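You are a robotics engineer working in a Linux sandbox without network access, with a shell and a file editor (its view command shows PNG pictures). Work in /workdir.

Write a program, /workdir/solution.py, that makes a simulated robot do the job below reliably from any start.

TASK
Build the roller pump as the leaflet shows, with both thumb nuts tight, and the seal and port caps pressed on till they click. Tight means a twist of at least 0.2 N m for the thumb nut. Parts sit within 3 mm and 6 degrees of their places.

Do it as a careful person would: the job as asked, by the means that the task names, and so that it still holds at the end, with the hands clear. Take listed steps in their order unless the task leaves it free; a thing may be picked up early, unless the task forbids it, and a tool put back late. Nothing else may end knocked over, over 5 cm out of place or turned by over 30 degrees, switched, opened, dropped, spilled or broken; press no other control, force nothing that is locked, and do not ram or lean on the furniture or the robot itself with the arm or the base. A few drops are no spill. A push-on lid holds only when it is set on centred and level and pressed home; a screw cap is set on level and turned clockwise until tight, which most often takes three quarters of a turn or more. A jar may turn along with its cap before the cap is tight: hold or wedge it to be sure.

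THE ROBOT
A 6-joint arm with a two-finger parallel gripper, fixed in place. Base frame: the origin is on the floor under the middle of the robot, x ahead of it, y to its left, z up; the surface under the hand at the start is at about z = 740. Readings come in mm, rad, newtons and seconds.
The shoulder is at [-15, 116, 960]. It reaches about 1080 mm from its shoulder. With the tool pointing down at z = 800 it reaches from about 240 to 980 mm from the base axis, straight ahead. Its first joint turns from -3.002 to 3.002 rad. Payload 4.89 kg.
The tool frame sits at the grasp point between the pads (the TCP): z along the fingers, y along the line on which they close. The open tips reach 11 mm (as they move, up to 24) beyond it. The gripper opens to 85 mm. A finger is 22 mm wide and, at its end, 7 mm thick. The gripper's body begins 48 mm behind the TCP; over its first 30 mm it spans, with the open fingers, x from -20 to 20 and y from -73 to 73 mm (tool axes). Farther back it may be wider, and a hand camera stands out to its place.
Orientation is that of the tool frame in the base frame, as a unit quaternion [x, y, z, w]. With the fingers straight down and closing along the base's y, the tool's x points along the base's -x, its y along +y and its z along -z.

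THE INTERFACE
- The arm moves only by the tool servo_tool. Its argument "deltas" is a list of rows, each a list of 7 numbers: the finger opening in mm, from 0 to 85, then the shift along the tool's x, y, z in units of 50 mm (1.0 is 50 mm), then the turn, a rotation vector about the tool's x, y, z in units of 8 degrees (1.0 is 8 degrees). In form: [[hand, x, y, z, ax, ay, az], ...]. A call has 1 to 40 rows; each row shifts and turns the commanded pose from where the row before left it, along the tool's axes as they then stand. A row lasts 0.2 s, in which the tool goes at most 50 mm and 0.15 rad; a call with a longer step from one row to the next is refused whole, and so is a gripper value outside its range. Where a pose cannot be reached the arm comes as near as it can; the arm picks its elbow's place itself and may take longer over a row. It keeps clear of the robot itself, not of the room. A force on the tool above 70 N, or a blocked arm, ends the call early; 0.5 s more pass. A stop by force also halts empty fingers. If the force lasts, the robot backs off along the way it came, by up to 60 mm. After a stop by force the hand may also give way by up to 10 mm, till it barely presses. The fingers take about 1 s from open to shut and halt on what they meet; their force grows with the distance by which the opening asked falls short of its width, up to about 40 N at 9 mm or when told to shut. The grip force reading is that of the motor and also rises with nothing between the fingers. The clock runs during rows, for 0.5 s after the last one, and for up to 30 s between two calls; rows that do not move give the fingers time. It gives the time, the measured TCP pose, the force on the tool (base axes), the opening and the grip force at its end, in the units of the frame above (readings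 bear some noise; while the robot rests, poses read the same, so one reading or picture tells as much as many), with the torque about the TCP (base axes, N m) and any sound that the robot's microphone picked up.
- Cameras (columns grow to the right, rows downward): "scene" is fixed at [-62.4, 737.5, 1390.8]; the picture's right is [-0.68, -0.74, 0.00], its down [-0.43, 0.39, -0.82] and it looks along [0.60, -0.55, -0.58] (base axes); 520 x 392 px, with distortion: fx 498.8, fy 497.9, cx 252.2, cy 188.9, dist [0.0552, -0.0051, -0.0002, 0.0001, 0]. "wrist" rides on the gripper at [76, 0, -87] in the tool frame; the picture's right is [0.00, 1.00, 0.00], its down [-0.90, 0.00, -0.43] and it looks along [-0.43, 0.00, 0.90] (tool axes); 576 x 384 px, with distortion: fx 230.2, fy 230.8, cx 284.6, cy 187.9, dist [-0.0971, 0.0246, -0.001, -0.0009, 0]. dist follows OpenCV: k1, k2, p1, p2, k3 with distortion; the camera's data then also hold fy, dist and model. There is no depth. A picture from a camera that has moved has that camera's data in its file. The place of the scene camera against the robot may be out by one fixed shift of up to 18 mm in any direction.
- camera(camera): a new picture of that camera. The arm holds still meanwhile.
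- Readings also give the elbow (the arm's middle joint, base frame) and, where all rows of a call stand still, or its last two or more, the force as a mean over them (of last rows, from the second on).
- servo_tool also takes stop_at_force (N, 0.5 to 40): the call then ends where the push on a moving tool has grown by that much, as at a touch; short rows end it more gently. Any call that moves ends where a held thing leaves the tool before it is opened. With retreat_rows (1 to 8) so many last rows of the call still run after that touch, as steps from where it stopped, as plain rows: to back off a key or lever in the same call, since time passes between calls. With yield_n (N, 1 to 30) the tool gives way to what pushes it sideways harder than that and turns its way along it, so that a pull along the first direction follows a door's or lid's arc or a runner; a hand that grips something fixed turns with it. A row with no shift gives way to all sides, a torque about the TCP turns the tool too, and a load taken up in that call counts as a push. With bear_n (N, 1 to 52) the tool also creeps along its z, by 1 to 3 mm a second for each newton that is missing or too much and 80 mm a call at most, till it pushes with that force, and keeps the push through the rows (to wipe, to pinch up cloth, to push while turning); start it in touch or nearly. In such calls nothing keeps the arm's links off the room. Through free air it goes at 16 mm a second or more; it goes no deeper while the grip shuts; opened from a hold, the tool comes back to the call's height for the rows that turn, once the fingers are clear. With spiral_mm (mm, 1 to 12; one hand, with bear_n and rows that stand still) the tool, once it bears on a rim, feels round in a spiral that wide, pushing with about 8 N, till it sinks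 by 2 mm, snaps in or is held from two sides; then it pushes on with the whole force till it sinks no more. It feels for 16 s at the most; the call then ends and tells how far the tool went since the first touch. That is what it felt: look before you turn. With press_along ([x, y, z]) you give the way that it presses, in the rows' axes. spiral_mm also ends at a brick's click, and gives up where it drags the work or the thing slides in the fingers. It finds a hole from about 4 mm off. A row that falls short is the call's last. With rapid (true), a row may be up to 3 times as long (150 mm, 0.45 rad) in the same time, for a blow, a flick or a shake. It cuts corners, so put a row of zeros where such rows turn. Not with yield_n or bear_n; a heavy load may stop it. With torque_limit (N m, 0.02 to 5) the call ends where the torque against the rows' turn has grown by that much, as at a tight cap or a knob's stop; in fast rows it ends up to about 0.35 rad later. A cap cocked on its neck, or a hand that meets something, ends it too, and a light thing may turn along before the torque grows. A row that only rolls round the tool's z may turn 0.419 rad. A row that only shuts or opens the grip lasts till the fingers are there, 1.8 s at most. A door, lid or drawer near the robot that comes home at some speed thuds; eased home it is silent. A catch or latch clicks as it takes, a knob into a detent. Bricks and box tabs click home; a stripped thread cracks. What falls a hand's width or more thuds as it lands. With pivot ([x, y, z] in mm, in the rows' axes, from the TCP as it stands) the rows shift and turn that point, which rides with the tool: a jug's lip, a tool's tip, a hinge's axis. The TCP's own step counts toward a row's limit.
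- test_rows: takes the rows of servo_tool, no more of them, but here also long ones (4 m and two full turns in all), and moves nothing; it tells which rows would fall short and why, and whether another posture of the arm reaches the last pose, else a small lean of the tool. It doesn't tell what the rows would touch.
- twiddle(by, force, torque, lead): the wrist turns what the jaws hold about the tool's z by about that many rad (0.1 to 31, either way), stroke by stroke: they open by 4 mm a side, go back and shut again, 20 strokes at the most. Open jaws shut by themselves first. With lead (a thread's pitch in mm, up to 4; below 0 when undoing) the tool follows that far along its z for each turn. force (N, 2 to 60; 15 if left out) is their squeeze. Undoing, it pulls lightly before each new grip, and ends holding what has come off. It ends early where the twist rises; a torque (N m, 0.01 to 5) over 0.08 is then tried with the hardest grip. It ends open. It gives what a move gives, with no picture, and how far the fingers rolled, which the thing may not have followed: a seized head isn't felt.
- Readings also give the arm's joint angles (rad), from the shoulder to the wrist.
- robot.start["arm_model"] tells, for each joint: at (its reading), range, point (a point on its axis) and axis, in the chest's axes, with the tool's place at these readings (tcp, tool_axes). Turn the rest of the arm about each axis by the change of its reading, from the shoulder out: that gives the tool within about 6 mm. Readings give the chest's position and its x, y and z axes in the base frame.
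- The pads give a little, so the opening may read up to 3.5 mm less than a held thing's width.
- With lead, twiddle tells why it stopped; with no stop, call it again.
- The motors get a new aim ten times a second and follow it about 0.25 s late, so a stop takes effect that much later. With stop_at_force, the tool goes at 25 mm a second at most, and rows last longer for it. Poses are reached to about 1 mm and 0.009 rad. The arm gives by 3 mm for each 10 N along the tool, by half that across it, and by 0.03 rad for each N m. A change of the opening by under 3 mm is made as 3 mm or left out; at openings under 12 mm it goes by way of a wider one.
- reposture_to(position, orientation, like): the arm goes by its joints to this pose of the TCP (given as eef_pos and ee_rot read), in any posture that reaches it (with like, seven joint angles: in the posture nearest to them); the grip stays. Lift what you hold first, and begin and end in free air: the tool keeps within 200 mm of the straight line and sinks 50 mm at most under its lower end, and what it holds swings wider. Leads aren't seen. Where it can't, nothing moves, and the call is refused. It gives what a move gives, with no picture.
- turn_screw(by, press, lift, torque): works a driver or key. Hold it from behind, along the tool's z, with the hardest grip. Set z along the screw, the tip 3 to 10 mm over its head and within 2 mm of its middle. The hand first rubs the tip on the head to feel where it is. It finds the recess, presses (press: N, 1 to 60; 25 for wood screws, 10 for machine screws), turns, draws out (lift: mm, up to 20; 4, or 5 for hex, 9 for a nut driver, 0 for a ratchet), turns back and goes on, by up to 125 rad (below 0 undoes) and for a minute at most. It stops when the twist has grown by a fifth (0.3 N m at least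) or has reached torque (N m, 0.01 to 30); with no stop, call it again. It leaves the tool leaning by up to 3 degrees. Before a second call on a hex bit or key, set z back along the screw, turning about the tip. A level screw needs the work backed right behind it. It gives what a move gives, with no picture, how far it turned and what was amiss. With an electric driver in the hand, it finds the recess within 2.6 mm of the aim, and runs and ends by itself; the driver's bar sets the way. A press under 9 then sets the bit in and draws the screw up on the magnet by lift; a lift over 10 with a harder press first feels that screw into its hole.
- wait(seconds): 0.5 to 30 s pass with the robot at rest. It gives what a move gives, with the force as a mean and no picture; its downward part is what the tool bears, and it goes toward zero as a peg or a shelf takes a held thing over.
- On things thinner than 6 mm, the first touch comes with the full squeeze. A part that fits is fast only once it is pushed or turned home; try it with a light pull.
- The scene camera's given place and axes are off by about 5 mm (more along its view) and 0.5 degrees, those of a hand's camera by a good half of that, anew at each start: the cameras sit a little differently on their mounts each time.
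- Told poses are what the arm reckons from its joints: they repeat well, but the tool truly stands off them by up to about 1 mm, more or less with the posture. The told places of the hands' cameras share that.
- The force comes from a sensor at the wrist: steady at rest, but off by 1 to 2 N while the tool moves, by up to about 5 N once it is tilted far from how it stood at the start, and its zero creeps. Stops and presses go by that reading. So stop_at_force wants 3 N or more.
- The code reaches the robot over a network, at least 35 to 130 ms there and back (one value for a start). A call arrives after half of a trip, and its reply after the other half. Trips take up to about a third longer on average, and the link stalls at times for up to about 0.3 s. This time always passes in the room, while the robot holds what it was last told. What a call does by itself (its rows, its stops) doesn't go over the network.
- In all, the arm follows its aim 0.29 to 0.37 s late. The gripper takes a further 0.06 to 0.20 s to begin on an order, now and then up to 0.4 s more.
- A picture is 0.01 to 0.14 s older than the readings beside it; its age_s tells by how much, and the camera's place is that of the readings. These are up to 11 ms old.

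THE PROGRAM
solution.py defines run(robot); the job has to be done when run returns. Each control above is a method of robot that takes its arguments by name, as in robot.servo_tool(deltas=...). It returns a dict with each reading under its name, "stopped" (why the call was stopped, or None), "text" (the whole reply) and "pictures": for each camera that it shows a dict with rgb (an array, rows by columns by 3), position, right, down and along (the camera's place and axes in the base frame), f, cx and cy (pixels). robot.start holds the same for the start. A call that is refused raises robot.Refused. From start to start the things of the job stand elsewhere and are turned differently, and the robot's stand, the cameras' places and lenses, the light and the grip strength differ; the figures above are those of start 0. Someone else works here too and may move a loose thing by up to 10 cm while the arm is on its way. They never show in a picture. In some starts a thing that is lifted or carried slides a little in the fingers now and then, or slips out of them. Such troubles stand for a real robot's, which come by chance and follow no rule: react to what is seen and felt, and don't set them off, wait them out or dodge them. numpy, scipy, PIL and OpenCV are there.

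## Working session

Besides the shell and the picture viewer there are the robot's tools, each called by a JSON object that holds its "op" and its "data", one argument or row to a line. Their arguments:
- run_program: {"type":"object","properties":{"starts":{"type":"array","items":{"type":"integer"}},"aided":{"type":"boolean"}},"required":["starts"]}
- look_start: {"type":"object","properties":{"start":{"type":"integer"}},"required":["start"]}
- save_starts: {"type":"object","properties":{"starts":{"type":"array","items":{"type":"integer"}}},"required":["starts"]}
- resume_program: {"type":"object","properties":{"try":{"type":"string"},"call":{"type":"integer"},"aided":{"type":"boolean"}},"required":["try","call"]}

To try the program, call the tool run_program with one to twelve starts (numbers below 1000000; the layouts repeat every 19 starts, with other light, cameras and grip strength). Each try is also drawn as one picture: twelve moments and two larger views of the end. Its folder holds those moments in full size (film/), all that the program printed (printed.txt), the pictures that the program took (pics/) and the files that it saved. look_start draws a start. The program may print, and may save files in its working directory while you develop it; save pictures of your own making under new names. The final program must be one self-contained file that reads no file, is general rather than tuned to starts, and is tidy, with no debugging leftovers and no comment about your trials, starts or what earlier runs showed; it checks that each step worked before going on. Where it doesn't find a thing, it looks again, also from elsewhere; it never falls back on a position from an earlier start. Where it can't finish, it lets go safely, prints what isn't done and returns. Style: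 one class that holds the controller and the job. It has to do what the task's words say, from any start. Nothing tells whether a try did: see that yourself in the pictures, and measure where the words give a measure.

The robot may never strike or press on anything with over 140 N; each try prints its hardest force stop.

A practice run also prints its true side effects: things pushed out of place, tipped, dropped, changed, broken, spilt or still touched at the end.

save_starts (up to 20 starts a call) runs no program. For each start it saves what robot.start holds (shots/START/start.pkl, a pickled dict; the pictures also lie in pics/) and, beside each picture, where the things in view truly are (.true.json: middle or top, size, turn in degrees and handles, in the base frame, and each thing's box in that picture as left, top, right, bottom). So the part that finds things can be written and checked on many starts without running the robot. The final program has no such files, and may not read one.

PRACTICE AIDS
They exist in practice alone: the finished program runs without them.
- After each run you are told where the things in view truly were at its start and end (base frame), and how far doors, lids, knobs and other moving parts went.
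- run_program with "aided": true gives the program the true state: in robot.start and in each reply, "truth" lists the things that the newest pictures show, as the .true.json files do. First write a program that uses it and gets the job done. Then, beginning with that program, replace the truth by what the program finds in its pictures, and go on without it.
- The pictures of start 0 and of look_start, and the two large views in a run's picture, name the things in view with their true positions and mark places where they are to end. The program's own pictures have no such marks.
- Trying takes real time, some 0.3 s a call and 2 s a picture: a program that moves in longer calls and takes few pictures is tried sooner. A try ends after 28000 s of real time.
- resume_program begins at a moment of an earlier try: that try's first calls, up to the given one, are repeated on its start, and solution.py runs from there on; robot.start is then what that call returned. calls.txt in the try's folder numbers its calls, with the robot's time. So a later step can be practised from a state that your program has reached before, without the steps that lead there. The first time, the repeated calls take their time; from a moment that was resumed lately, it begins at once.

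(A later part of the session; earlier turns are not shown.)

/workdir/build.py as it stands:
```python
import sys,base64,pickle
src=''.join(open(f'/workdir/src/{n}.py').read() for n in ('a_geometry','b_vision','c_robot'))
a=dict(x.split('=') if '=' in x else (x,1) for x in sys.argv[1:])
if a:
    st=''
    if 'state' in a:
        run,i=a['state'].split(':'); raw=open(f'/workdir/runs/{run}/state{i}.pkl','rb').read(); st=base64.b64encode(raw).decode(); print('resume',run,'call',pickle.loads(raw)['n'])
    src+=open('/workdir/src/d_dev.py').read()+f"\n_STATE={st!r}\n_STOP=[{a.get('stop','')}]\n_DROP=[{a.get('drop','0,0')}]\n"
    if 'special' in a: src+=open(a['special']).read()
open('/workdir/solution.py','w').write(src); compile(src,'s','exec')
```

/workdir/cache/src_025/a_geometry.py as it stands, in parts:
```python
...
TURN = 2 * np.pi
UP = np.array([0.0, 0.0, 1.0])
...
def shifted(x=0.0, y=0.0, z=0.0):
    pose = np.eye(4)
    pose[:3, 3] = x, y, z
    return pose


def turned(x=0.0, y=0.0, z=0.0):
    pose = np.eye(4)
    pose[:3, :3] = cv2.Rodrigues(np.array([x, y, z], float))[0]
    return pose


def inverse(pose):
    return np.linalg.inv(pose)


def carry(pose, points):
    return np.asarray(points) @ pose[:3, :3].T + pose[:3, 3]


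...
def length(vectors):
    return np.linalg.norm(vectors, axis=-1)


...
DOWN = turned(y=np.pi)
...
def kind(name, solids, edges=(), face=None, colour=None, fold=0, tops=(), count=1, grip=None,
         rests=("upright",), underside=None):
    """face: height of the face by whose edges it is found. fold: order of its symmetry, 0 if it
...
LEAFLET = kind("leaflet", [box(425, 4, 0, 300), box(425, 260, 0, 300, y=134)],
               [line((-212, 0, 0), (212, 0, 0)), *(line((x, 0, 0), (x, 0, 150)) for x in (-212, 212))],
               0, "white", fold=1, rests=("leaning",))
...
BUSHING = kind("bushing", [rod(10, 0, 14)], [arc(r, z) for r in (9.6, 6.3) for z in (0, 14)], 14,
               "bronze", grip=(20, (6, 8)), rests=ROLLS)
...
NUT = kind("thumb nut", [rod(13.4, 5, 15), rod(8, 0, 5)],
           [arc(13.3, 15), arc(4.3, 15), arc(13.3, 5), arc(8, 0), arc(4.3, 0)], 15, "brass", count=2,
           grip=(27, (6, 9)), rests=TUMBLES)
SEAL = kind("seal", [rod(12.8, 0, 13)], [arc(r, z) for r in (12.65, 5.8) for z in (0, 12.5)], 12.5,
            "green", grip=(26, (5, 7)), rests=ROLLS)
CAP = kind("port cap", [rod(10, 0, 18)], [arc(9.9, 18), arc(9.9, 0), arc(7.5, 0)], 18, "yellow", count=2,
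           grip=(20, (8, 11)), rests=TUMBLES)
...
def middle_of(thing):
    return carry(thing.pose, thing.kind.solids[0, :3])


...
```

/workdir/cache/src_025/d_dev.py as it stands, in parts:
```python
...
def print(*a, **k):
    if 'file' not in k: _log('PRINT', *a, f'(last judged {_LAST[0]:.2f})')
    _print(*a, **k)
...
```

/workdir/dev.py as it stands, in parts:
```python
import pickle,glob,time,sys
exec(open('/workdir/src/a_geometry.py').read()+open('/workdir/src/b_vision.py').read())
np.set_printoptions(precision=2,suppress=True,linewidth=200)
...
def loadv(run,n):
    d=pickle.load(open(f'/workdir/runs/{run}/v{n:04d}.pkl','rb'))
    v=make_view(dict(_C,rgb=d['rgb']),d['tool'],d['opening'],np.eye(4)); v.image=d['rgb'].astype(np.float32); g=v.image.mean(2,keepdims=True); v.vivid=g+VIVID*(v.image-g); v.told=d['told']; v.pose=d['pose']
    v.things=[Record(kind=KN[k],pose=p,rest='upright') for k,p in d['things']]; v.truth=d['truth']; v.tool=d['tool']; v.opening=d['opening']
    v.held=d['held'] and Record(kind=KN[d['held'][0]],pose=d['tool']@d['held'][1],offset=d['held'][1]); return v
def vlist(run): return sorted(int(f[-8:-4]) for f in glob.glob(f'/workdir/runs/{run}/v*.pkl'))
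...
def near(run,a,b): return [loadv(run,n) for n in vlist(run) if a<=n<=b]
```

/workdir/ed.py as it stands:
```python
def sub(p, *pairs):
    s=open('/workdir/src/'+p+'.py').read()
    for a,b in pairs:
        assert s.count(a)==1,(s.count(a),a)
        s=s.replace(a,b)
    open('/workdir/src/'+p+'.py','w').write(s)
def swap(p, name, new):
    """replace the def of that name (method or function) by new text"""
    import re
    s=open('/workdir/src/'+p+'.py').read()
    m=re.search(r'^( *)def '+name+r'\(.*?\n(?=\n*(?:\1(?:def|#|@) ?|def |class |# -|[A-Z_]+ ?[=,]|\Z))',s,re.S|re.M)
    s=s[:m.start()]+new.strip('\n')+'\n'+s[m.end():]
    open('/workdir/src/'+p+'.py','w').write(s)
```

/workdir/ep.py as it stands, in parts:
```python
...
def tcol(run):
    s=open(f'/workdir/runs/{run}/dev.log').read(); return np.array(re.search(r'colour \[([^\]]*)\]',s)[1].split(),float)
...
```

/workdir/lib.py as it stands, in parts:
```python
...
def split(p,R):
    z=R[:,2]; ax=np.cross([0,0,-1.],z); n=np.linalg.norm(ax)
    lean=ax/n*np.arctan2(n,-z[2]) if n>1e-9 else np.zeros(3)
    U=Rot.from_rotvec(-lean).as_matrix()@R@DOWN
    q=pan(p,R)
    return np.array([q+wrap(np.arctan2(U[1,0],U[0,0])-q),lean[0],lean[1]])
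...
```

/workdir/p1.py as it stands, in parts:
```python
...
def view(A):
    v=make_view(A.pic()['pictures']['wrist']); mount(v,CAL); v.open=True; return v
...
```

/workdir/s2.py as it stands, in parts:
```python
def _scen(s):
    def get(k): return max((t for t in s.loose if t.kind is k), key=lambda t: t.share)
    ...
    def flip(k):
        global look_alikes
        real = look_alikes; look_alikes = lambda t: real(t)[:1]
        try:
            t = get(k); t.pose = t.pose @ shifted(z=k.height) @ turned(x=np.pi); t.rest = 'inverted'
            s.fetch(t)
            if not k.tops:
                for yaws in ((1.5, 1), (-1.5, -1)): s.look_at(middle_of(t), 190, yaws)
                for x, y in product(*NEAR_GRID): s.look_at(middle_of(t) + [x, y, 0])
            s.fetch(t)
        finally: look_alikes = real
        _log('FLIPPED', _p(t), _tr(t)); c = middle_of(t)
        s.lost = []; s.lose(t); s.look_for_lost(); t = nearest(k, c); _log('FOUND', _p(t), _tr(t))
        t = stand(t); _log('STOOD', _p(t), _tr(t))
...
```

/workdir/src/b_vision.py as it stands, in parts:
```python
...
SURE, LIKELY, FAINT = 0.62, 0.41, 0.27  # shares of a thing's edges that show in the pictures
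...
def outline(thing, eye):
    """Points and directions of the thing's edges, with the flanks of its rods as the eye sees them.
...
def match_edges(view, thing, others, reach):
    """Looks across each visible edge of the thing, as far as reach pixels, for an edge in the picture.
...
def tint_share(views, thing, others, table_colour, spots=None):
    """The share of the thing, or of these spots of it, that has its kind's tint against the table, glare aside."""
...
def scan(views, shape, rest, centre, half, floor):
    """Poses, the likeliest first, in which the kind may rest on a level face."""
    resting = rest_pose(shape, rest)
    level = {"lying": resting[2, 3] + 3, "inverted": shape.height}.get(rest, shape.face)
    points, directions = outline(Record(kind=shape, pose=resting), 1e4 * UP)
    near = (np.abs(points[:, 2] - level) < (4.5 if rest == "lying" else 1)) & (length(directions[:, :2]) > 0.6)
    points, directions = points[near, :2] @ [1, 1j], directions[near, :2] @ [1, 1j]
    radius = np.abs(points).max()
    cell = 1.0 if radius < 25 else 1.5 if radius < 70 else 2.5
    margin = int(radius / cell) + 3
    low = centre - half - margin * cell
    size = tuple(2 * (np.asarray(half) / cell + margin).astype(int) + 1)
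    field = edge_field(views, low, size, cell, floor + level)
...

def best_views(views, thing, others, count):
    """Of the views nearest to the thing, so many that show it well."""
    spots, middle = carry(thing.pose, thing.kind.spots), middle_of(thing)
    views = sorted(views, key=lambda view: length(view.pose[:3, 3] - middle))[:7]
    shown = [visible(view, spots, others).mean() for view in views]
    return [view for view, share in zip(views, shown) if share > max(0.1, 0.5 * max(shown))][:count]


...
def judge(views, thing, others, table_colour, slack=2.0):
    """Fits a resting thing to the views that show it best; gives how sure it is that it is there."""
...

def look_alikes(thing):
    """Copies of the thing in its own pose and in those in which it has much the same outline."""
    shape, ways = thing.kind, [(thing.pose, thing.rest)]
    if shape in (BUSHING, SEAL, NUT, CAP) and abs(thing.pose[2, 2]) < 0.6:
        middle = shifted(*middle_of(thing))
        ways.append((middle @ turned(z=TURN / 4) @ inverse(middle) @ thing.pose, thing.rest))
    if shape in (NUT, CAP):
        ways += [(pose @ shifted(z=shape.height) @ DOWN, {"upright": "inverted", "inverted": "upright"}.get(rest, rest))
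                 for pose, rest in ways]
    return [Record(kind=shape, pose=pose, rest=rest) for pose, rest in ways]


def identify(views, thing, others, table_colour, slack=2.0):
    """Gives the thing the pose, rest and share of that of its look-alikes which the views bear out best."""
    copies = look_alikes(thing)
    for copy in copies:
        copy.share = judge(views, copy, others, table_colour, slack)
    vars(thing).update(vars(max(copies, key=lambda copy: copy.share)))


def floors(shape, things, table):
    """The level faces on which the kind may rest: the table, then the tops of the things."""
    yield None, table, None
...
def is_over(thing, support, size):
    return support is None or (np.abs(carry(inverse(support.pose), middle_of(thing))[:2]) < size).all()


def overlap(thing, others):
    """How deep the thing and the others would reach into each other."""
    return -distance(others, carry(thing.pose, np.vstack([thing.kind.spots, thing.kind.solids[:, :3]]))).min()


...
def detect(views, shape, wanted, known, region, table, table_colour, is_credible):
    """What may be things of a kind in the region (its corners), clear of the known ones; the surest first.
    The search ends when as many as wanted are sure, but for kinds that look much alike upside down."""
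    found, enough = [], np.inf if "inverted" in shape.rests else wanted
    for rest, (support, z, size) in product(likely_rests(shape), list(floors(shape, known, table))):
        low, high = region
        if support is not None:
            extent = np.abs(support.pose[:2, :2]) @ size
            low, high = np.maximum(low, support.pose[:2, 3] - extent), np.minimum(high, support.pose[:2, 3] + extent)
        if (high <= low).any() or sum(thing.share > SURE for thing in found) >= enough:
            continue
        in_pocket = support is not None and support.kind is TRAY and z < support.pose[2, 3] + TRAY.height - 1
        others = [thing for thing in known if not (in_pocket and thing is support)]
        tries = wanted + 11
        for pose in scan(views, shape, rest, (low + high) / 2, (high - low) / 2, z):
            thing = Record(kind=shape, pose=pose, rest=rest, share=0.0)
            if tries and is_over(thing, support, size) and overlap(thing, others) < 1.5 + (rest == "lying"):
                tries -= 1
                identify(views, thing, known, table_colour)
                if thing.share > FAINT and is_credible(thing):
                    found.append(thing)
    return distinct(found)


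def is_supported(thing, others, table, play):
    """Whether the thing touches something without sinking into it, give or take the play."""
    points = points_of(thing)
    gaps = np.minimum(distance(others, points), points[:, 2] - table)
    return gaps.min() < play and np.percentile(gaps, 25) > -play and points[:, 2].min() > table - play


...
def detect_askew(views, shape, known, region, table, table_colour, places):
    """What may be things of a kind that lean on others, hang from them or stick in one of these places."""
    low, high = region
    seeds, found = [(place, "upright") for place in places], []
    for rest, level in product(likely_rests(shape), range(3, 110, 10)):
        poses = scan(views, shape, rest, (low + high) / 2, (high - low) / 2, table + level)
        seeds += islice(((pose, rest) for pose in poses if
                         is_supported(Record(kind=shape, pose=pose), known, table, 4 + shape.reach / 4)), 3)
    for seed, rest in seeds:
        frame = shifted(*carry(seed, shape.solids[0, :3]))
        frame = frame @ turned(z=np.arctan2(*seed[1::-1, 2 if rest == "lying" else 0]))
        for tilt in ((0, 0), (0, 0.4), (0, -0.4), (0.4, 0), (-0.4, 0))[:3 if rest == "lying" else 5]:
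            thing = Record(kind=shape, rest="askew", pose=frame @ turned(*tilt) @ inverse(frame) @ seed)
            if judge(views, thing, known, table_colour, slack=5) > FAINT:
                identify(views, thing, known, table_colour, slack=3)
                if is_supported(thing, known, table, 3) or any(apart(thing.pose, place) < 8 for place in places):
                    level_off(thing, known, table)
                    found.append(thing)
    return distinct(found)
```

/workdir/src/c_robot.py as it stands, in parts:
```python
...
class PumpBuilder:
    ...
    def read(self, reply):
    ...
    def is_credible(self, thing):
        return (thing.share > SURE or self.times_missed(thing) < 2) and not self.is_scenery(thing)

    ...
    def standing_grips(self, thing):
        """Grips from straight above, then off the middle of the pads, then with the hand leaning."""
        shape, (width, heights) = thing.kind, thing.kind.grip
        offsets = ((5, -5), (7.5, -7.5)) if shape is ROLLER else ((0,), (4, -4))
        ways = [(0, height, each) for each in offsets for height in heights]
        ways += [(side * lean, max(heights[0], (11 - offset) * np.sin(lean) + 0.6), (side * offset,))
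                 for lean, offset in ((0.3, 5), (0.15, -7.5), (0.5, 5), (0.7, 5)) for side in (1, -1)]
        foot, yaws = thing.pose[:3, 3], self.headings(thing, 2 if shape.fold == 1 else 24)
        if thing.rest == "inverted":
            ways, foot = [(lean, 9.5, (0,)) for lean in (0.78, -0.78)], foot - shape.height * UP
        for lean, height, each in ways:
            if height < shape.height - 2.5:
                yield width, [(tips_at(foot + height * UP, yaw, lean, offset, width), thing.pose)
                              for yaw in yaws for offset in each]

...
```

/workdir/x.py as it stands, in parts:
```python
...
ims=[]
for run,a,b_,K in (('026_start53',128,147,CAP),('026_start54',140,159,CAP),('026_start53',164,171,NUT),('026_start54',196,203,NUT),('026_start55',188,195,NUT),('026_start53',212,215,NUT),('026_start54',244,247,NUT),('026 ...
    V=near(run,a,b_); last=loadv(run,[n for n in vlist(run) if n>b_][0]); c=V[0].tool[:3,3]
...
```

View /workdir/v/a.png

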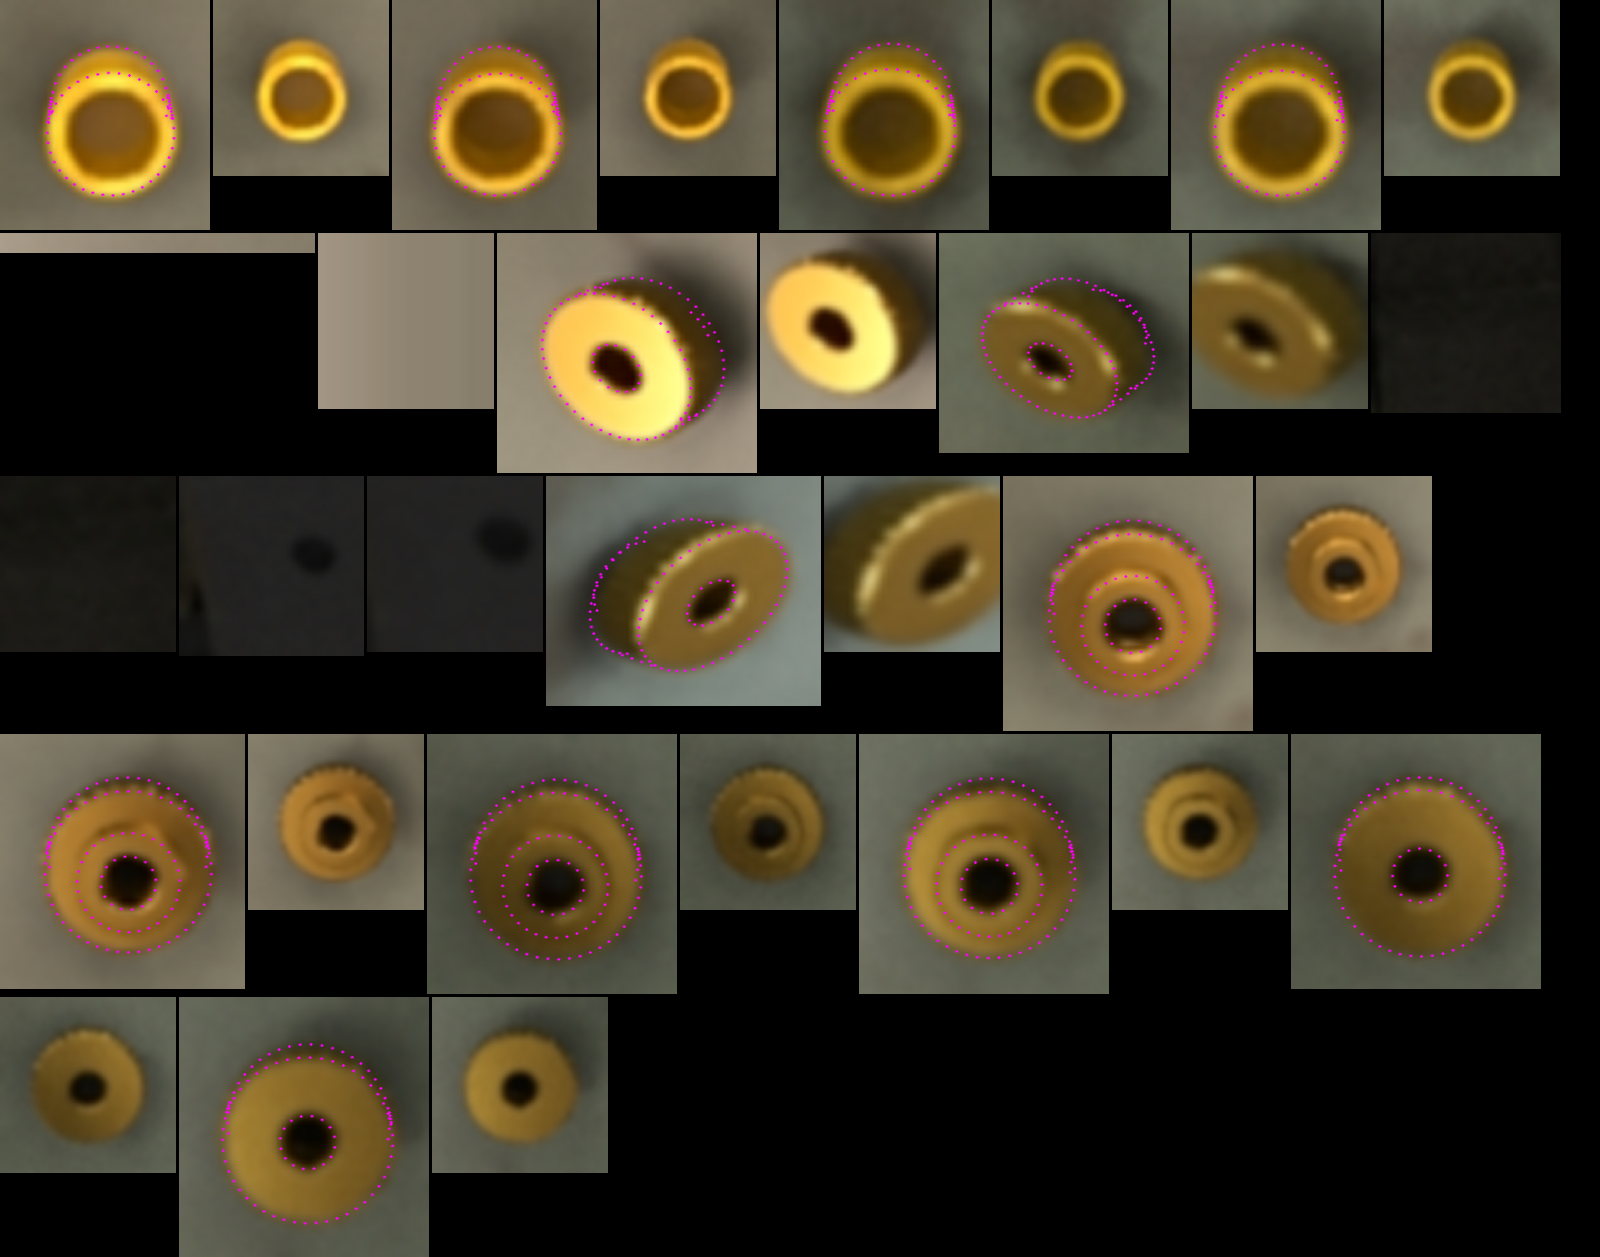

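```bash
cd /workdir && cat > t23.py <<'E'
from ep import *
def case(run,a,b_,K,what):
    V=near(run,a,b_); last=loadv(run,[n for n in vlist(run) if n>b_][0]); c=np.mean([v.pose[:3,3]+190*v.pose[:3,2] for v in V],0)
    t=min((k for k in last.things if k.kind is K),key=lambda k:length((middle_of(k)-c)[:2])); O=[k for k in last.things if k is not t]
    t.rest='upright' if t.pose[2,2]>.5 else 'inverted' if t.pose[2,2]<-.5 else 'lying'
    L=look_alikes(t); print(run[-2:],K.name,what,len(V),[(l.rest[:3],round(float(judge(V,l,O,tcol(run))),2),round(float(tint_share(V,l,O,tcol(run))),2)) for l in L]); return V,L,O
for run,a,b_,K,what in (('026_start53',128,131,CAP,'inv close'),('026_start53',132,143,CAP,'inv grid'),('026_start54',140,143,CAP,'inv close'),('026_start54',144,155,CAP,'inv grid'),('026_start55',140,151,CAP,'inv grid'),
   ('026_start53',96,103,CAP,'ly(wrong end first) close'),('026_start53',104,115,CAP,'ly grid'),('026_start54',108,115,CAP,'ly close'),('026_start54',116,127,CAP,'ly grid'),('026_start55',104,111,CAP,'ly close'),
   ('026_start53',164,171,NUT,'ly(wrong first) close'),('026_start53',172,183,NUT,'ly grid'),('026_start55',188,195,NUT,'ly(wrong first) close'),('026_start55',196,207,NUT,'ly grid'),('026_start54',260,263,NUT,'ly right first'),
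   ('026_start53',212,215,NUT,'inv'),('026_start54',244,247,NUT,'inv'),('026_start54',279,282,NUT,'up'),('026_start54',295,298,NUT,'up')):
    try: case(run,a,b_,K,what)
    except Exception as e: print(run,a,repr(e))
E
OMP_NUM_THREADS=1 python3 t23.py
```

```text
53 port cap inv close 2 [('upr', 0.83, 0.92), ('inv', 0.6, 0.91)]
53 port cap inv grid 6 [('upr', 0.95, 0.97), ('inv', 0.64, 0.97)]
54 port cap inv close 2 [('upr', 0.0, 0.0), ('inv', 0.0, 0.0)]
54 port cap inv grid 6 [('upr', 0.0, 0.0), ('inv', 0.0, 0.0)]
55 port cap inv grid 6 [('upr', 0.8, 0.95), ('inv', 0.59, 0.95)]
53 port cap ly(wrong end first) close 4 [('lyi', 0.87, 0.97), ('lyi', 0.47, 0.86), ('lyi', 0.85, 0.96), ('lyi', 0.5, 0.84)]
53 port cap ly grid 6 [('lyi', 0.87, 0.93), ('lyi', 0.37, 0.88), ('lyi', 0.84, 0.93), ('lyi', 0.4, 0.87)]
54 port cap ly close 4 [('lyi', 0.83, 0.95), ('lyi', 0.54, 0.93), ('lyi', 0.84, 0.94), ('lyi', 0.58, 0.91)]
54 port cap ly grid 6 [('lyi', 0.8, 0.97), ('lyi', 0.42, 0.91), ('lyi', 0.78, 0.96), ('lyi', 0.43, 0.92)]
55 port cap ly close 4 [('lyi', 0.84, 0.99), ('lyi', 0.56, 0.97), ('lyi', 0.83, 0.99), ('lyi', 0.57, 0.98)]
53 thumb nut ly(wrong first) close 4 [('upr', 0.95, 0.96), ('inv', 0.32, 0.73)]
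53 thumb nut ly grid 6 [('upr', 0.9, 0.98), ('inv', 0.41, 0.92)]
55 thumb nut ly(wrong first) close 4 [('upr', 0.58, 0.68), ('inv', 0.29, 0.54)]
55 thumb nut ly grid 6 [('upr', 0.84, 0.89), ('inv', 0.35, 0.79)]
54 thumb nut ly right first 2 [('lyi', 0.65, 1.0), ('lyi', 0.27, 0.68), ('lyi', 0.23, 0.75), ('lyi', 0.12, 0.5)]
53 thumb nut inv 2 [('inv', 0.78, 1.0), ('upr', 0.64, 0.94)]
54 thumb nut inv 2 [('inv', 0.74, 1.0), ('upr', 0.56, 0.95)]
54 thumb nut up 2 [('upr', 0.83, 0.99), ('inv', 0.45, 1.0)]
54 thumb nut up 2 [('upr', 0.8, 0.99), ('inv', 0.47, 1.0)]
```

```bash
cd /workdir && cat > x.py <<'E'
exec(open('t23.py').read().split('for run,a')[0])
for run,a,b_ in (('026_start53',128,131),('026_start53',132,143),('026_start55',140,151)):
    V,L,O=case(run,a,b_,CAP,''); t=L[1]
    for v in best_views(V,t,O,2):
        m=match_edges(v,t,O,2.5); P=carry(inverse(t.pose),m[:,:3]); r=length(P[:,:2]); rad=(m[:,5:8]@t.pose[:3,:3])[:,:2]; out=(rad*P[:,:2]).sum(1)/r
        for name,k in (('inner',(r<8)&(P[:,2]<.1)),('outer',(r>9.5)&(P[:,2]<.1)),('far',(P[:,2]>17.9))): print('   ',name,k.sum(),np.median(m[k,3]/out[k]).round(2),m[k,4].mean().round(2),end='')
        print()
E
OMP_NUM_THREADS=1 python3 x.py
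```

```text
53 port cap  2 [('upr', 0.83, 0.92), ('inv', 0.6, 0.91)]
    inner 29 -1.82 0.41    outer 38 0.16 1.0    far 23 -0.79 1.0
53 port cap  6 [('upr', 0.95, 0.97), ('inv', 0.64, 0.97)]
    inner 29 2.38 0.86    outer 38 0.01 1.0    far 23 -0.61 0.91
    inner 29 -1.68 0.45    outer 38 -0.02 1.0    far 23 -0.46 0.91
55 port cap  6 [('upr', 0.8, 0.95), ('inv', 0.59, 0.95)]
    inner 29 2.46 1.0    outer 38 0.04 1.0    far 24 -0.91 1.0
    inner 29 2.5 0.9    outer 38 0.2 1.0    far 24 -1.36 1.0
```

```bash
cd /workdir && cat > t23.py <<'E'
from ep import *
def case(run,a,b_,K,what,at):
    V=near(run,a,b_); things=V[0].things; O=[k for k in things if length(middle_of(k)[:2]-at)>8]; z=things[0].pose[2,3]; rest='lying' if what[0]=='l' else 'upright'
    P=scan(V,K,rest,np.array(at,float),np.array([12,12]),z)
    if not P: return print(run[-2:],K.name,what,'no seed')
    t=Record(kind=K,pose=P[0],rest=rest)
    L=look_alikes(t); print(run[-2:],K.name,what,len(V),[(l.rest[:3],round(float(judge(V,l,O,tcol(run))),2),int(np.degrees(np.arctan2(*l.pose[1::-1,2])))*(rest=='lying')) for l in L]); return V,L,O
for run,a,b_,K,what,at in (('53',128,131,CAP,'inv close',(701,-399)),('53',132,143,CAP,'inv grid',(701,-399)),('54',140,143,CAP,'inv close',(530,79)),('54',144,155,CAP,'inv grid',(530,79)),('55',140,151,CAP,'inv grid',(600,-118)),
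   ('53',128,131,CAP,'up close',(635,-472)),('53',132,143,CAP,'up grid',(635,-472)),
   ('53',96,103,CAP,'ly close',(700,-400)),('53',104,115,CAP,'ly grid',(700,-400)),('54',108,115,CAP,'ly close',(531,78)),('54',116,127,CAP,'ly grid',(531,78)),('55',104,111,CAP,'ly close',(602,-120)),
   ('53',164,171,NUT,'ly close',(781,-360)),('53',172,183,NUT,'ly grid',(781,-360)),('55',188,195,NUT,'ly close',(642,-160)),('55',196,207,NUT,'ly grid',(642,-160)),('54',196,203,NUT,'ly close',(530,-161)),('54',204,215,NUT,'ly grid',(530,-161)),('54',260,263,NUT,'ly',(529,-161)),
   ('53',200,211,NUT,'inv grid',(781,-359)),('54',232,243,NUT,'inv grid',(531,-161)),('55',224,235,NUT,'inv grid',(641,-160))):
    try: case('026_start'+run,a,b_,K,what,at)
    except Exception as e: print(run,a,repr(e))
E
OMP_NUM_THREADS=1 python3 t23.py
```

```text
53 port cap inv close 2 [('upr', 0.95, 0), ('inv', 0.91, 0)]
53 port cap inv grid 6 [('upr', 0.91, 0), ('inv', 0.89, 0)]
54 port cap inv close 2 [('upr', 0.89, 0), ('inv', 0.88, 0)]
54 port cap inv grid 6 [('upr', 0.84, 0), ('inv', 0.84, 0)]
55 port cap inv grid 6 [('upr', 0.89, 0), ('inv', 0.87, 0)]
53 port cap up close no seed
53 port cap up grid no seed
53 port cap ly close 4 [('lyi', 0.87, 29), ('lyi', 0.43, 118), ('lyi', 0.86, -151), ('lyi', 0.46, -60)]
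53 port cap ly grid 6 [('lyi', 0.84, 29), ('lyi', 0.41, 119), ('lyi', 0.87, -150), ('lyi', 0.41, -62)]
54 port cap ly close 4 [('lyi', 0.56, 29), ('lyi', 0.87, 119), ('lyi', 0.59, -152), ('lyi', 0.85, -60)]
54 port cap ly grid 6 [('lyi', 0.79, 120), ('lyi', 0.42, -149), ('lyi', 0.79, -58), ('lyi', 0.43, 31)]
55 port cap ly close 4 [('lyi', 0.84, 59), ('lyi', 0.52, 152), ('lyi', 0.84, -120), ('lyi', 0.53, -28)]
53 thumb nut ly close 4 [('lyi', 0.29, 18), ('lyi', 0.16, 106), ('lyi', 0.18, -164), ('lyi', 0.18, -74)]
53 thumb nut ly grid 6 [('lyi', 0.31, 10), ('lyi', 0.23, 103), ('lyi', 0.15, -164), ('lyi', 0.19, -69)]
55 thumb nut ly close 4 [('lyi', 0.28, 62), ('lyi', 0.29, 147), ('lyi', 0.12, -119), ('lyi', 0.15, -35)]
55 thumb nut ly grid 6 [('lyi', 0.29, 3), ('lyi', 0.22, 102), ('lyi', 0.21, -175), ('lyi', 0.21, -83)]
54 thumb nut ly close 4 [('lyi', 0.26, -5), ('lyi', 0.15, 92), ('lyi', 0.12, -179), ('lyi', 0.13, -94)]
54 thumb nut ly grid 6 [('lyi', 0.18, 34), ('lyi', 0.24, 127), ('lyi', 0.15, -141), ('lyi', 0.24, -42)]
54 thumb nut ly 2 [('lyi', 0.64, 120), ('lyi', 0.15, -144), ('lyi', 0.33, -61), ('lyi', 0.12, 29)]
53 thumb nut inv grid 6 [('upr', 0.58, 0), ('inv', 0.73, 0)]
54 thumb nut inv grid 6 [('upr', 0.6, 0), ('inv', 0.73, 0)]
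55 thumb nut inv grid 6 [('upr', 0.61, 0), ('inv', 0.78, 0)]
```

```bash
cd /workdir && cat > x.py <<'E'
from ed import *
swap('b_vision','identify','''
def identify(views, thing, others, table_colour, slack=2.0):
    """Gives the thing the pose, rest and share of that of its look-alikes which the views bear out best.
    A cap whose mouth is up shows all the edges of an upright one too."""
    copies = look_alikes(thing)
    for copy in copies:
        copy.share = judge(views, copy, others, table_colour, slack)
    vars(thing).update(vars(max(copies, key=lambda copy: copy.share + 0.04 * (copy is copies[0])
                                + 0.13 * (copy.kind is CAP and copy.pose[2, 2] < -0.6))))
''')
E
python3 x.py; cat > t24.py <<'E'
from ep import *
def case(run,a,b_,K,what,at):
    V=near(run,a,b_); things=V[0].things; O=[k for k in things if length(middle_of(k)[:2]-at)>8]; z=things[0].pose[2,3]; at=np.array(at,float)
    sc=((at-150,at+150),z,tcol(run)); F=detect(V,K,1,O,*sc,lambda t:True); A=detect_askew(V,K,O,*sc,[])
    d=lambda f:f"{f.rest[:3]} {f.share:.2f} d{length(middle_of(f)[:2]-at):.0f} t{np.degrees(np.arccos(f.pose[2,2].clip(-1,1))):.0f} y{np.degrees(np.arctan2(*f.pose[1::-1,2])):.0f}"
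    print(run[-2:],K.name,what,[d(f) for f in F[:2]],[d(f) for f in A[:2]],flush=True)
for run,a,b_,K,what,at in (('53',132,143,CAP,'inv grid',(701,-399)),('54',144,155,CAP,'inv grid',(530,79)),
   ('53',172,183,NUT,'ly grid',(781,-360)),('55',196,207,NUT,'ly grid',(642,-160)),('54',204,215,NUT,'ly grid',(530,-161)),('53',104,115,CAP,'ly grid',(700,-400)))[int(sys.argv[1])::2]:
    case('026_start'+run,a,b_,K,what,at)
E
export OMP_NUM_THREADS=1; python3 t24.py 0 > /tmp/a1.txt 2>&1 &  python3 t24.py 1 > /tmp/a2.txt 2>&1; wait; cat /tmp/a1.txt /tmp/a2.txt; grep -A3 "scenario thumb nut" runs/026_start5[345]/dev.log | grep plan_grip | cut -c1-50 >/dev/null
```

```text
53 port cap inv grid ['inv 0.89 d1 t180 y8', 'lyi 0.62 d144 t90 y-176'] ['inv 0.86 d0 t180 y-13', 'ask 0.51 d185 t56 y-117']
53 thumb nut ly grid ['upr 0.44 d4 t0 y-25', 'inv 0.34 d131 t180 y92'] ['ask 0.55 d151 t10 y-162', 'ask 0.35 d125 t145 y50']
54 thumb nut ly grid ['upr 0.34 d6 t0 y38'] ['ask 0.33 d6 t49 y135']
54 port cap inv grid ['inv 0.84 d1 t180 y-34', 'lyi 0.45 d172 t90 y-119'] ['inv 0.80 d0 t180 y-61']
55 thumb nut ly grid ['lyi 0.37 d211 t90 y178', 'upr 0.37 d5 t0 y-46'] ['ask 0.35 d62 t152 y136']
53 port cap ly grid ['lyi 0.84 d0 t90 y30', 'lyi 0.47 d168 t90 y4'] ['lyi 0.76 d0 t90 y30', 'ask 0.52 d169 t70 y94']
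```

```bash
cd /workdir && cat > x.py <<'E'
from ed import *
swap('b_vision','look_alikes','''
def look_alikes(thing):
    """Copies of the thing in its own pose and in those in which it has much the same outline."""
    shape, ways, lies = thing.kind, [(thing.pose, thing.rest)], abs(thing.pose[2, 2]) < 0.6
    if shape in (BUSHING, SEAL, NUT, CAP) and lies:
        middle = shifted(*middle_of(thing))
        ways.append((middle @ turned(z=TURN / 4) @ inverse(middle) @ thing.pose, thing.rest))
    if shape in (NUT, CAP):
        flip = shifted(z=2 * shape.solids[0, 2] if lies else shape.height) @ DOWN
        ways += [(pose @ flip, {"upright": "inverted", "inverted": "upright"}.get(rest, rest)) for pose, rest in ways]
    return [Record(kind=shape, pose=pose, rest=rest) for pose, rest in ways]
''')
sub('b_vision',('''    level = {"lying": resting[2, 3] + 3, "inverted": shape.height}.get(rest, shape.face)
''','''    flank = 2 * resting[2, 3] - 3 if shape is NUT else resting[2, 3] + 3
    level = {"lying": flank, "inverted": shape.height}.get(rest, shape.face)
'''))
E
python3 x.py; sed -i "s/(('53',132,143,CAP,'inv grid',(701,-399)),('54',144,155,CAP,'inv grid',(530,79)),/(/" t24.py
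export OMP_NUM_THREADS=1; python3 t24.py 0 > /tmp/a1.txt 2>&1 &  python3 t24.py 1 > /tmp/a2.txt 2>&1; wait; cat /tmp/a1.txt /tmp/a2.txt; python3 t23.py | grep "nut ly"
```

```text
53 thumb nut ly grid ['upr 0.44 d4 t0 y-25', 'inv 0.34 d131 t180 y92'] ['ask 0.55 d151 t10 y-162', 'ask 0.35 d125 t145 y50']
54 thumb nut ly grid ['upr 0.34 d6 t0 y38', 'lyi 0.29 d127 t90 y59'] ['ask 0.33 d6 t49 y135']
55 thumb nut ly grid ['lyi 0.74 d4 t90 y-30'] ['lyi 0.62 d209 t90 y0', 'ask 0.35 d62 t152 y136']
53 port cap ly grid ['lyi 0.84 d0 t90 y30', 'lyi 0.47 d168 t90 y4'] ['lyi 0.76 d0 t90 y30', 'ask 0.52 d169 t70 y94']
53 thumb nut ly close 4 [('lyi', 0.75, 60), ('lyi', 0.18, 147), ('lyi', 0.58, -119), ('lyi', 0.26, -31)]
53 thumb nut ly grid 6 [('lyi', 0.79, 59), ('lyi', 0.21, 149), ('lyi', 0.66, -120), ('lyi', 0.33, -29)]
55 thumb nut ly close 4 [('lyi', 0.5, 150), ('lyi', 0.27, -113), ('lyi', 0.64, -29), ('lyi', 0.2, 63)]
55 thumb nut ly grid 6 [('lyi', 0.59, 149), ('lyi', 0.28, -115), ('lyi', 0.74, -29), ('lyi', 0.31, 60)]
54 thumb nut ly close 4 [('lyi', 0.58, 119), ('lyi', 0.25, -144), ('lyi', 0.73, -59), ('lyi', 0.31, 32)]
54 thumb nut ly grid 6 [('lyi', 0.58, 120), ('lyi', 0.22, -147), ('lyi', 0.73, -59), ('lyi', 0.29, 23)]
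54 thumb nut ly 2 [('lyi', 0.67, 120), ('lyi', 0.24, -146), ('lyi', 0.54, -58), ('lyi', 0.21, 35)]
```

```bash
cd /workdir && cat > x.py <<'E'
from ed import *
sub('b_vision',
('''def best_views(views, thing, others, count):
    """Of the views nearest to the thing, so many that show it well."""
    spots, middle = carry(thing.pose, thing.kind.spots), middle_of(thing)
    views = sorted(views, key=lambda view: length(view.pose[:3, 3] - middle))[:7]
''','''def nearest_views(views, thing, count):
    middle = middle_of(thing)
    return sorted(views, key=lambda view: length(view.pose[:3, 3] - middle))[:count]


def has_tint(views, thing, others, table_colour):
    """A quick test of whether the thing may be there at all."""
    return tint_share(nearest_views(views, thing, 4), thing, others, table_colour) > 0.12


def best_views(views, thing, others, count):
    """Of the views nearest to the thing, so many that show it well."""
    spots, views = carry(thing.pose, thing.kind.spots), nearest_views(views, thing, 7)
'''),
('''        tries = wanted + 11
        for pose in scan(views, shape, rest, (low + high) / 2, (high - low) / 2, z):
            thing = Record(kind=shape, pose=pose, rest=rest, share=0.0)
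            if tries and is_over(thing, support, size) and overlap(thing, others) < 1.5 + (rest == "lying"):
                tries -= 1
                identify(views, thing, known, table_colour)
                if thing.share > FAINT and is_credible(thing):
                    found.append(thing)
''','''        seeds = (Record(kind=shape, pose=pose, rest=rest)
                 for pose in scan(views, shape, rest, (low + high) / 2, (high - low) / 2, z))
        seeds = (seed for seed in seeds if is_over(seed, support, size) and overlap(seed, others) < 1.5 + (rest == "lying"))
        for thing in islice((seed for seed in islice(seeds, 60) if has_tint(views, seed, known, table_colour)), wanted + 11):
            identify(views, thing, known, table_colour)
            if thing.share > FAINT and is_credible(thing):
                found.append(thing)
'''),
('''        poses = scan(views, shape, rest, (low + high) / 2, (high - low) / 2, table + level)
        seeds += islice(((pose, rest) for pose in poses if
                         is_supported(Record(kind=shape, pose=pose), known, table, 4 + shape.reach / 4)), 3)
''','''        things = (Record(kind=shape, pose=pose)
                  for pose in scan(views, shape, rest, (low + high) / 2, (high - low) / 2, table + level))
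        things = islice((thing for thing in things if is_supported(thing, known, table, 4 + shape.reach / 4)), 30)
        seeds += islice(((thing.pose, rest) for thing in things if has_tint(views, thing, known, table_colour)), 3)
'''))
E
python3 x.py; export OMP_NUM_THREADS=1; time (python3 t24.py 0 > /tmp/a1.txt 2>&1 &  python3 t24.py 1 > /tmp/a2.txt 2>&1; wait); cat /tmp/a1.txt /tmp/a2.txt; ls /tmp/det0.pkl cache/det0.pkl
```

```text
53 thumb nut ly grid ['lyi 0.79 d6 t90 y60', 'inv 0.34 d131 t180 y92'] ['ask 0.55 d151 t10 y-162', 'ask 0.35 d125 t145 y50']
54 thumb nut ly grid ['upr 0.34 d6 t0 y38', 'lyi 0.29 d127 t90 y59'] ['ask 0.44 d219 t24 y-145', 'ask 0.36 d6 t127 y-44']
55 thumb nut ly grid ['lyi 0.74 d4 t90 y-30'] ['lyi 0.62 d209 t90 y0', 'ask 0.42 d7 t143 y61']
53 port cap ly grid ['lyi 0.84 d0 t90 y30', 'lyi 0.47 d168 t90 y4'] ['lyi 0.76 d0 t90 y30', 'ask 0.53 d145 t66 y98']
/tmp/det0.pkl
cache/det0.pkl
real	0m42.148s
user	1m10.770s
sys	0m0.914s
```

```bash
cd /workdir && export OMP_NUM_THREADS=1; ls /tmp/det0.pkl || cp cache/det*.pkl /tmp/; python3 t3.py 0 2 4 6 8 10 12 14 16 18 > /tmp/a1.txt 2>&1 &  python3 t3.py 1 3 5 7 9 11 13 15 17 > /tmp/a2.txt 2>&1; wait; cat /tmp/a1.txt /tmp/a2.txt | cut -c1-230
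```

```text
/tmp/det0.pkl
0 46s 
2 44s rival cover upright 0.73/0.91 [ 211. -158.   12.] | roller lying 0.70 ok [777. 134. 746.]
4 41s 
6 41s 
8 43s 
10 53s rival cover upright 0.78/0.91 [237. -80.  13.]
12 48s rival roller lying 0.41/0.56 [291. 116.  18.]
14 40s 
16 39s 
18 45s roller lying 0.74 ok [739. 325. 746.]
1 47s rival cover upright 0.73/0.91 [ 246. -170.   12.] | rival rotor lying 0.34/0.42 [-114.   33.   27.] | rotor lying 0.42 ok [726. 219. 759.]
3 46s roller lying 0.77 ok [795. 349. 746.]
5 53s rival roller lying 0.40/0.57 [ 165. -166.   25.]
7 42s 
9 42s 
11 45s 
13 43s 
15 49s rival cover upright 0.75/0.94 [ 247. -174.   12.] | rival roller lying 0.44/0.62 [ 202. -156.   12.] | roller lying 0.80 ok [832.  90. 746.]
17 49s rival roller lying 0.43/0.62 [ 191. -195.   12.]
```

```bash
cd /workdir && grep -h "rotor lying\|rotor askew" runs/02[2-6]*/dev.log | grep "look_closer" | cut -c1-110 | head -20; cat > x.py <<'E'
from ep import *
run='026_start54'; V=near(run,204,215); at=np.array([530.,-161]); things=V[0].things; O=[k for k in things if length(middle_of(k)[:2]-at)>8]; z=things[0].pose[2,3]
for i,p in enumerate(scan(V,NUT,'lying',at,np.array([150,150]),z)):
    t=Record(kind=NUT,pose=p,rest='lying')
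    if length(middle_of(t)[:2]-at)<15: print(i,middle_of(t),overlap(t,O),tint_share(nearest_views(V,t,4),t,O,tcol(run)))
print(i)
E
python3 x.py
```

```text
[246 461s] look_closer rotor lying [670. 365. 758.] 0.11
[334 602s] look_closer rotor lying [566.  61. 758.] 0.10
[334 602s] look_closer rotor lying [1053.  333.  758.] 0.29
[338 610s] look_closer rotor lying [ 667. -108.  772.] 0.17
[429 752s] look_closer rotor lying [565.  69. 758.] 0.10
[703 1499s] look_closer rotor askew [661. 250. 793.] 0.00 tilt 1 (truth d [-1. -0.  1.] tilt 0)
[707 1509s] look_closer rotor lying [624. 365. 766.] 0.19 tilt 90 (truth d [  36. -101.   42.] tilt 0)
[757 1610s] look_closer rotor askew [617. 303. 786.] 0.33 tilt 80 (truth d [ 30. -53.  20.] tilt 0)
[765 1626s] look_closer rotor askew [619. 190. 777.] 0.27 tilt 80 (truth d [28. 60. 28.] tilt 0)
[769 1636s] look_closer rotor lying [687. 156. 796.] 0.14 tilt 90 (truth d [-13.  94.  12.] tilt 0)
[777 1651s] look_closer rotor askew [613. 196. 818.] 0.30 tilt 85 (truth d [ 33.  54. -11.] tilt 0)
[827 1755s] look_closer rotor askew [617. 303. 787.] 0.33 tilt 81 (truth d [ 29. -53.  19.] tilt 0)
[835 1772s] look_closer rotor askew [705. 310. 802.] 0.30 tilt 87 (truth d [-31. -60.   6.] tilt 0)
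[919 1929s] look_closer rotor askew [702. 197. 794.] 0.31 tilt 100 (truth d [-28.  52.  16.] tilt 0)
[79 139s] look_closer rotor lying [728. 233. 759.] 0.62 tilt 90 (truth d [ 1. -0.  0.] tilt 90)
[389 778s] look_closer rotor lying [760. 109. 759.] 0.66 tilt 90 (truth d [-0. -0.  1.] tilt 90)
[434 889s] look_closer rotor lying [744.  70. 759.] 0.63 tilt 90 (truth d [0. 0. 1.] tilt 90)
[450 925s] look_closer rotor lying [761.  29. 759.] 0.79 tilt 90 (truth d [-1. -0.  1.] tilt 90)
[521 1082s] look_closer rotor askew [624. 197. 761.] 0.11 tilt 80 (truth d [ 45. -35.  84.] tilt 0)
[529 1099s] look_closer rotor askew [616. 100. 797.] 0.39 tilt 81 (truth d [54. 62. 49.] tilt 0)
56 [ 535.  -164.   753.3] -34.12407835462468 0.9609375
90 [ 518.  -158.   753.3] -55.74037556390119 0.0625782227784731
111 [ 532.  -149.   753.3] -41.214437558776986 0.19213973799126638
112
```

```bash
cd /workdir && cat > x.py <<'E'
from ed import *
sub('c_robot',
('''            ways, foot = [(lean, 9.5, (0,)) for lean in (0.78, -0.78)], foot - shape.height * UP
''','''            offset, foot = 5 * (shape is NUT), foot - shape.height * UP
            ways = [(side * 0.78, 9.5 - 0.75 * offset, (side * offset,)) for side in (1, -1)]
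'''))
sub('b_vision',
('''    seeds, found = [(place, "upright") for place in places], []
''','''    seeds, found = [(place, "upright") for place in places], []
    props = [thing for thing in known if thing.kind is not LEAFLET]
'''),
('''if is_supported(thing, known, table, 4 + shape.reach / 4)), 30)''','''if is_supported(thing, props, table, 4 + shape.reach / 4)), 30)'''),
('''                if is_supported(thing, known, table, 3) or''','''                if is_supported(thing, props, table, 3) or'''))
E
python3 x.py; python3 build.py dev drop=0.4,0.3
```

```text
(no output)
```

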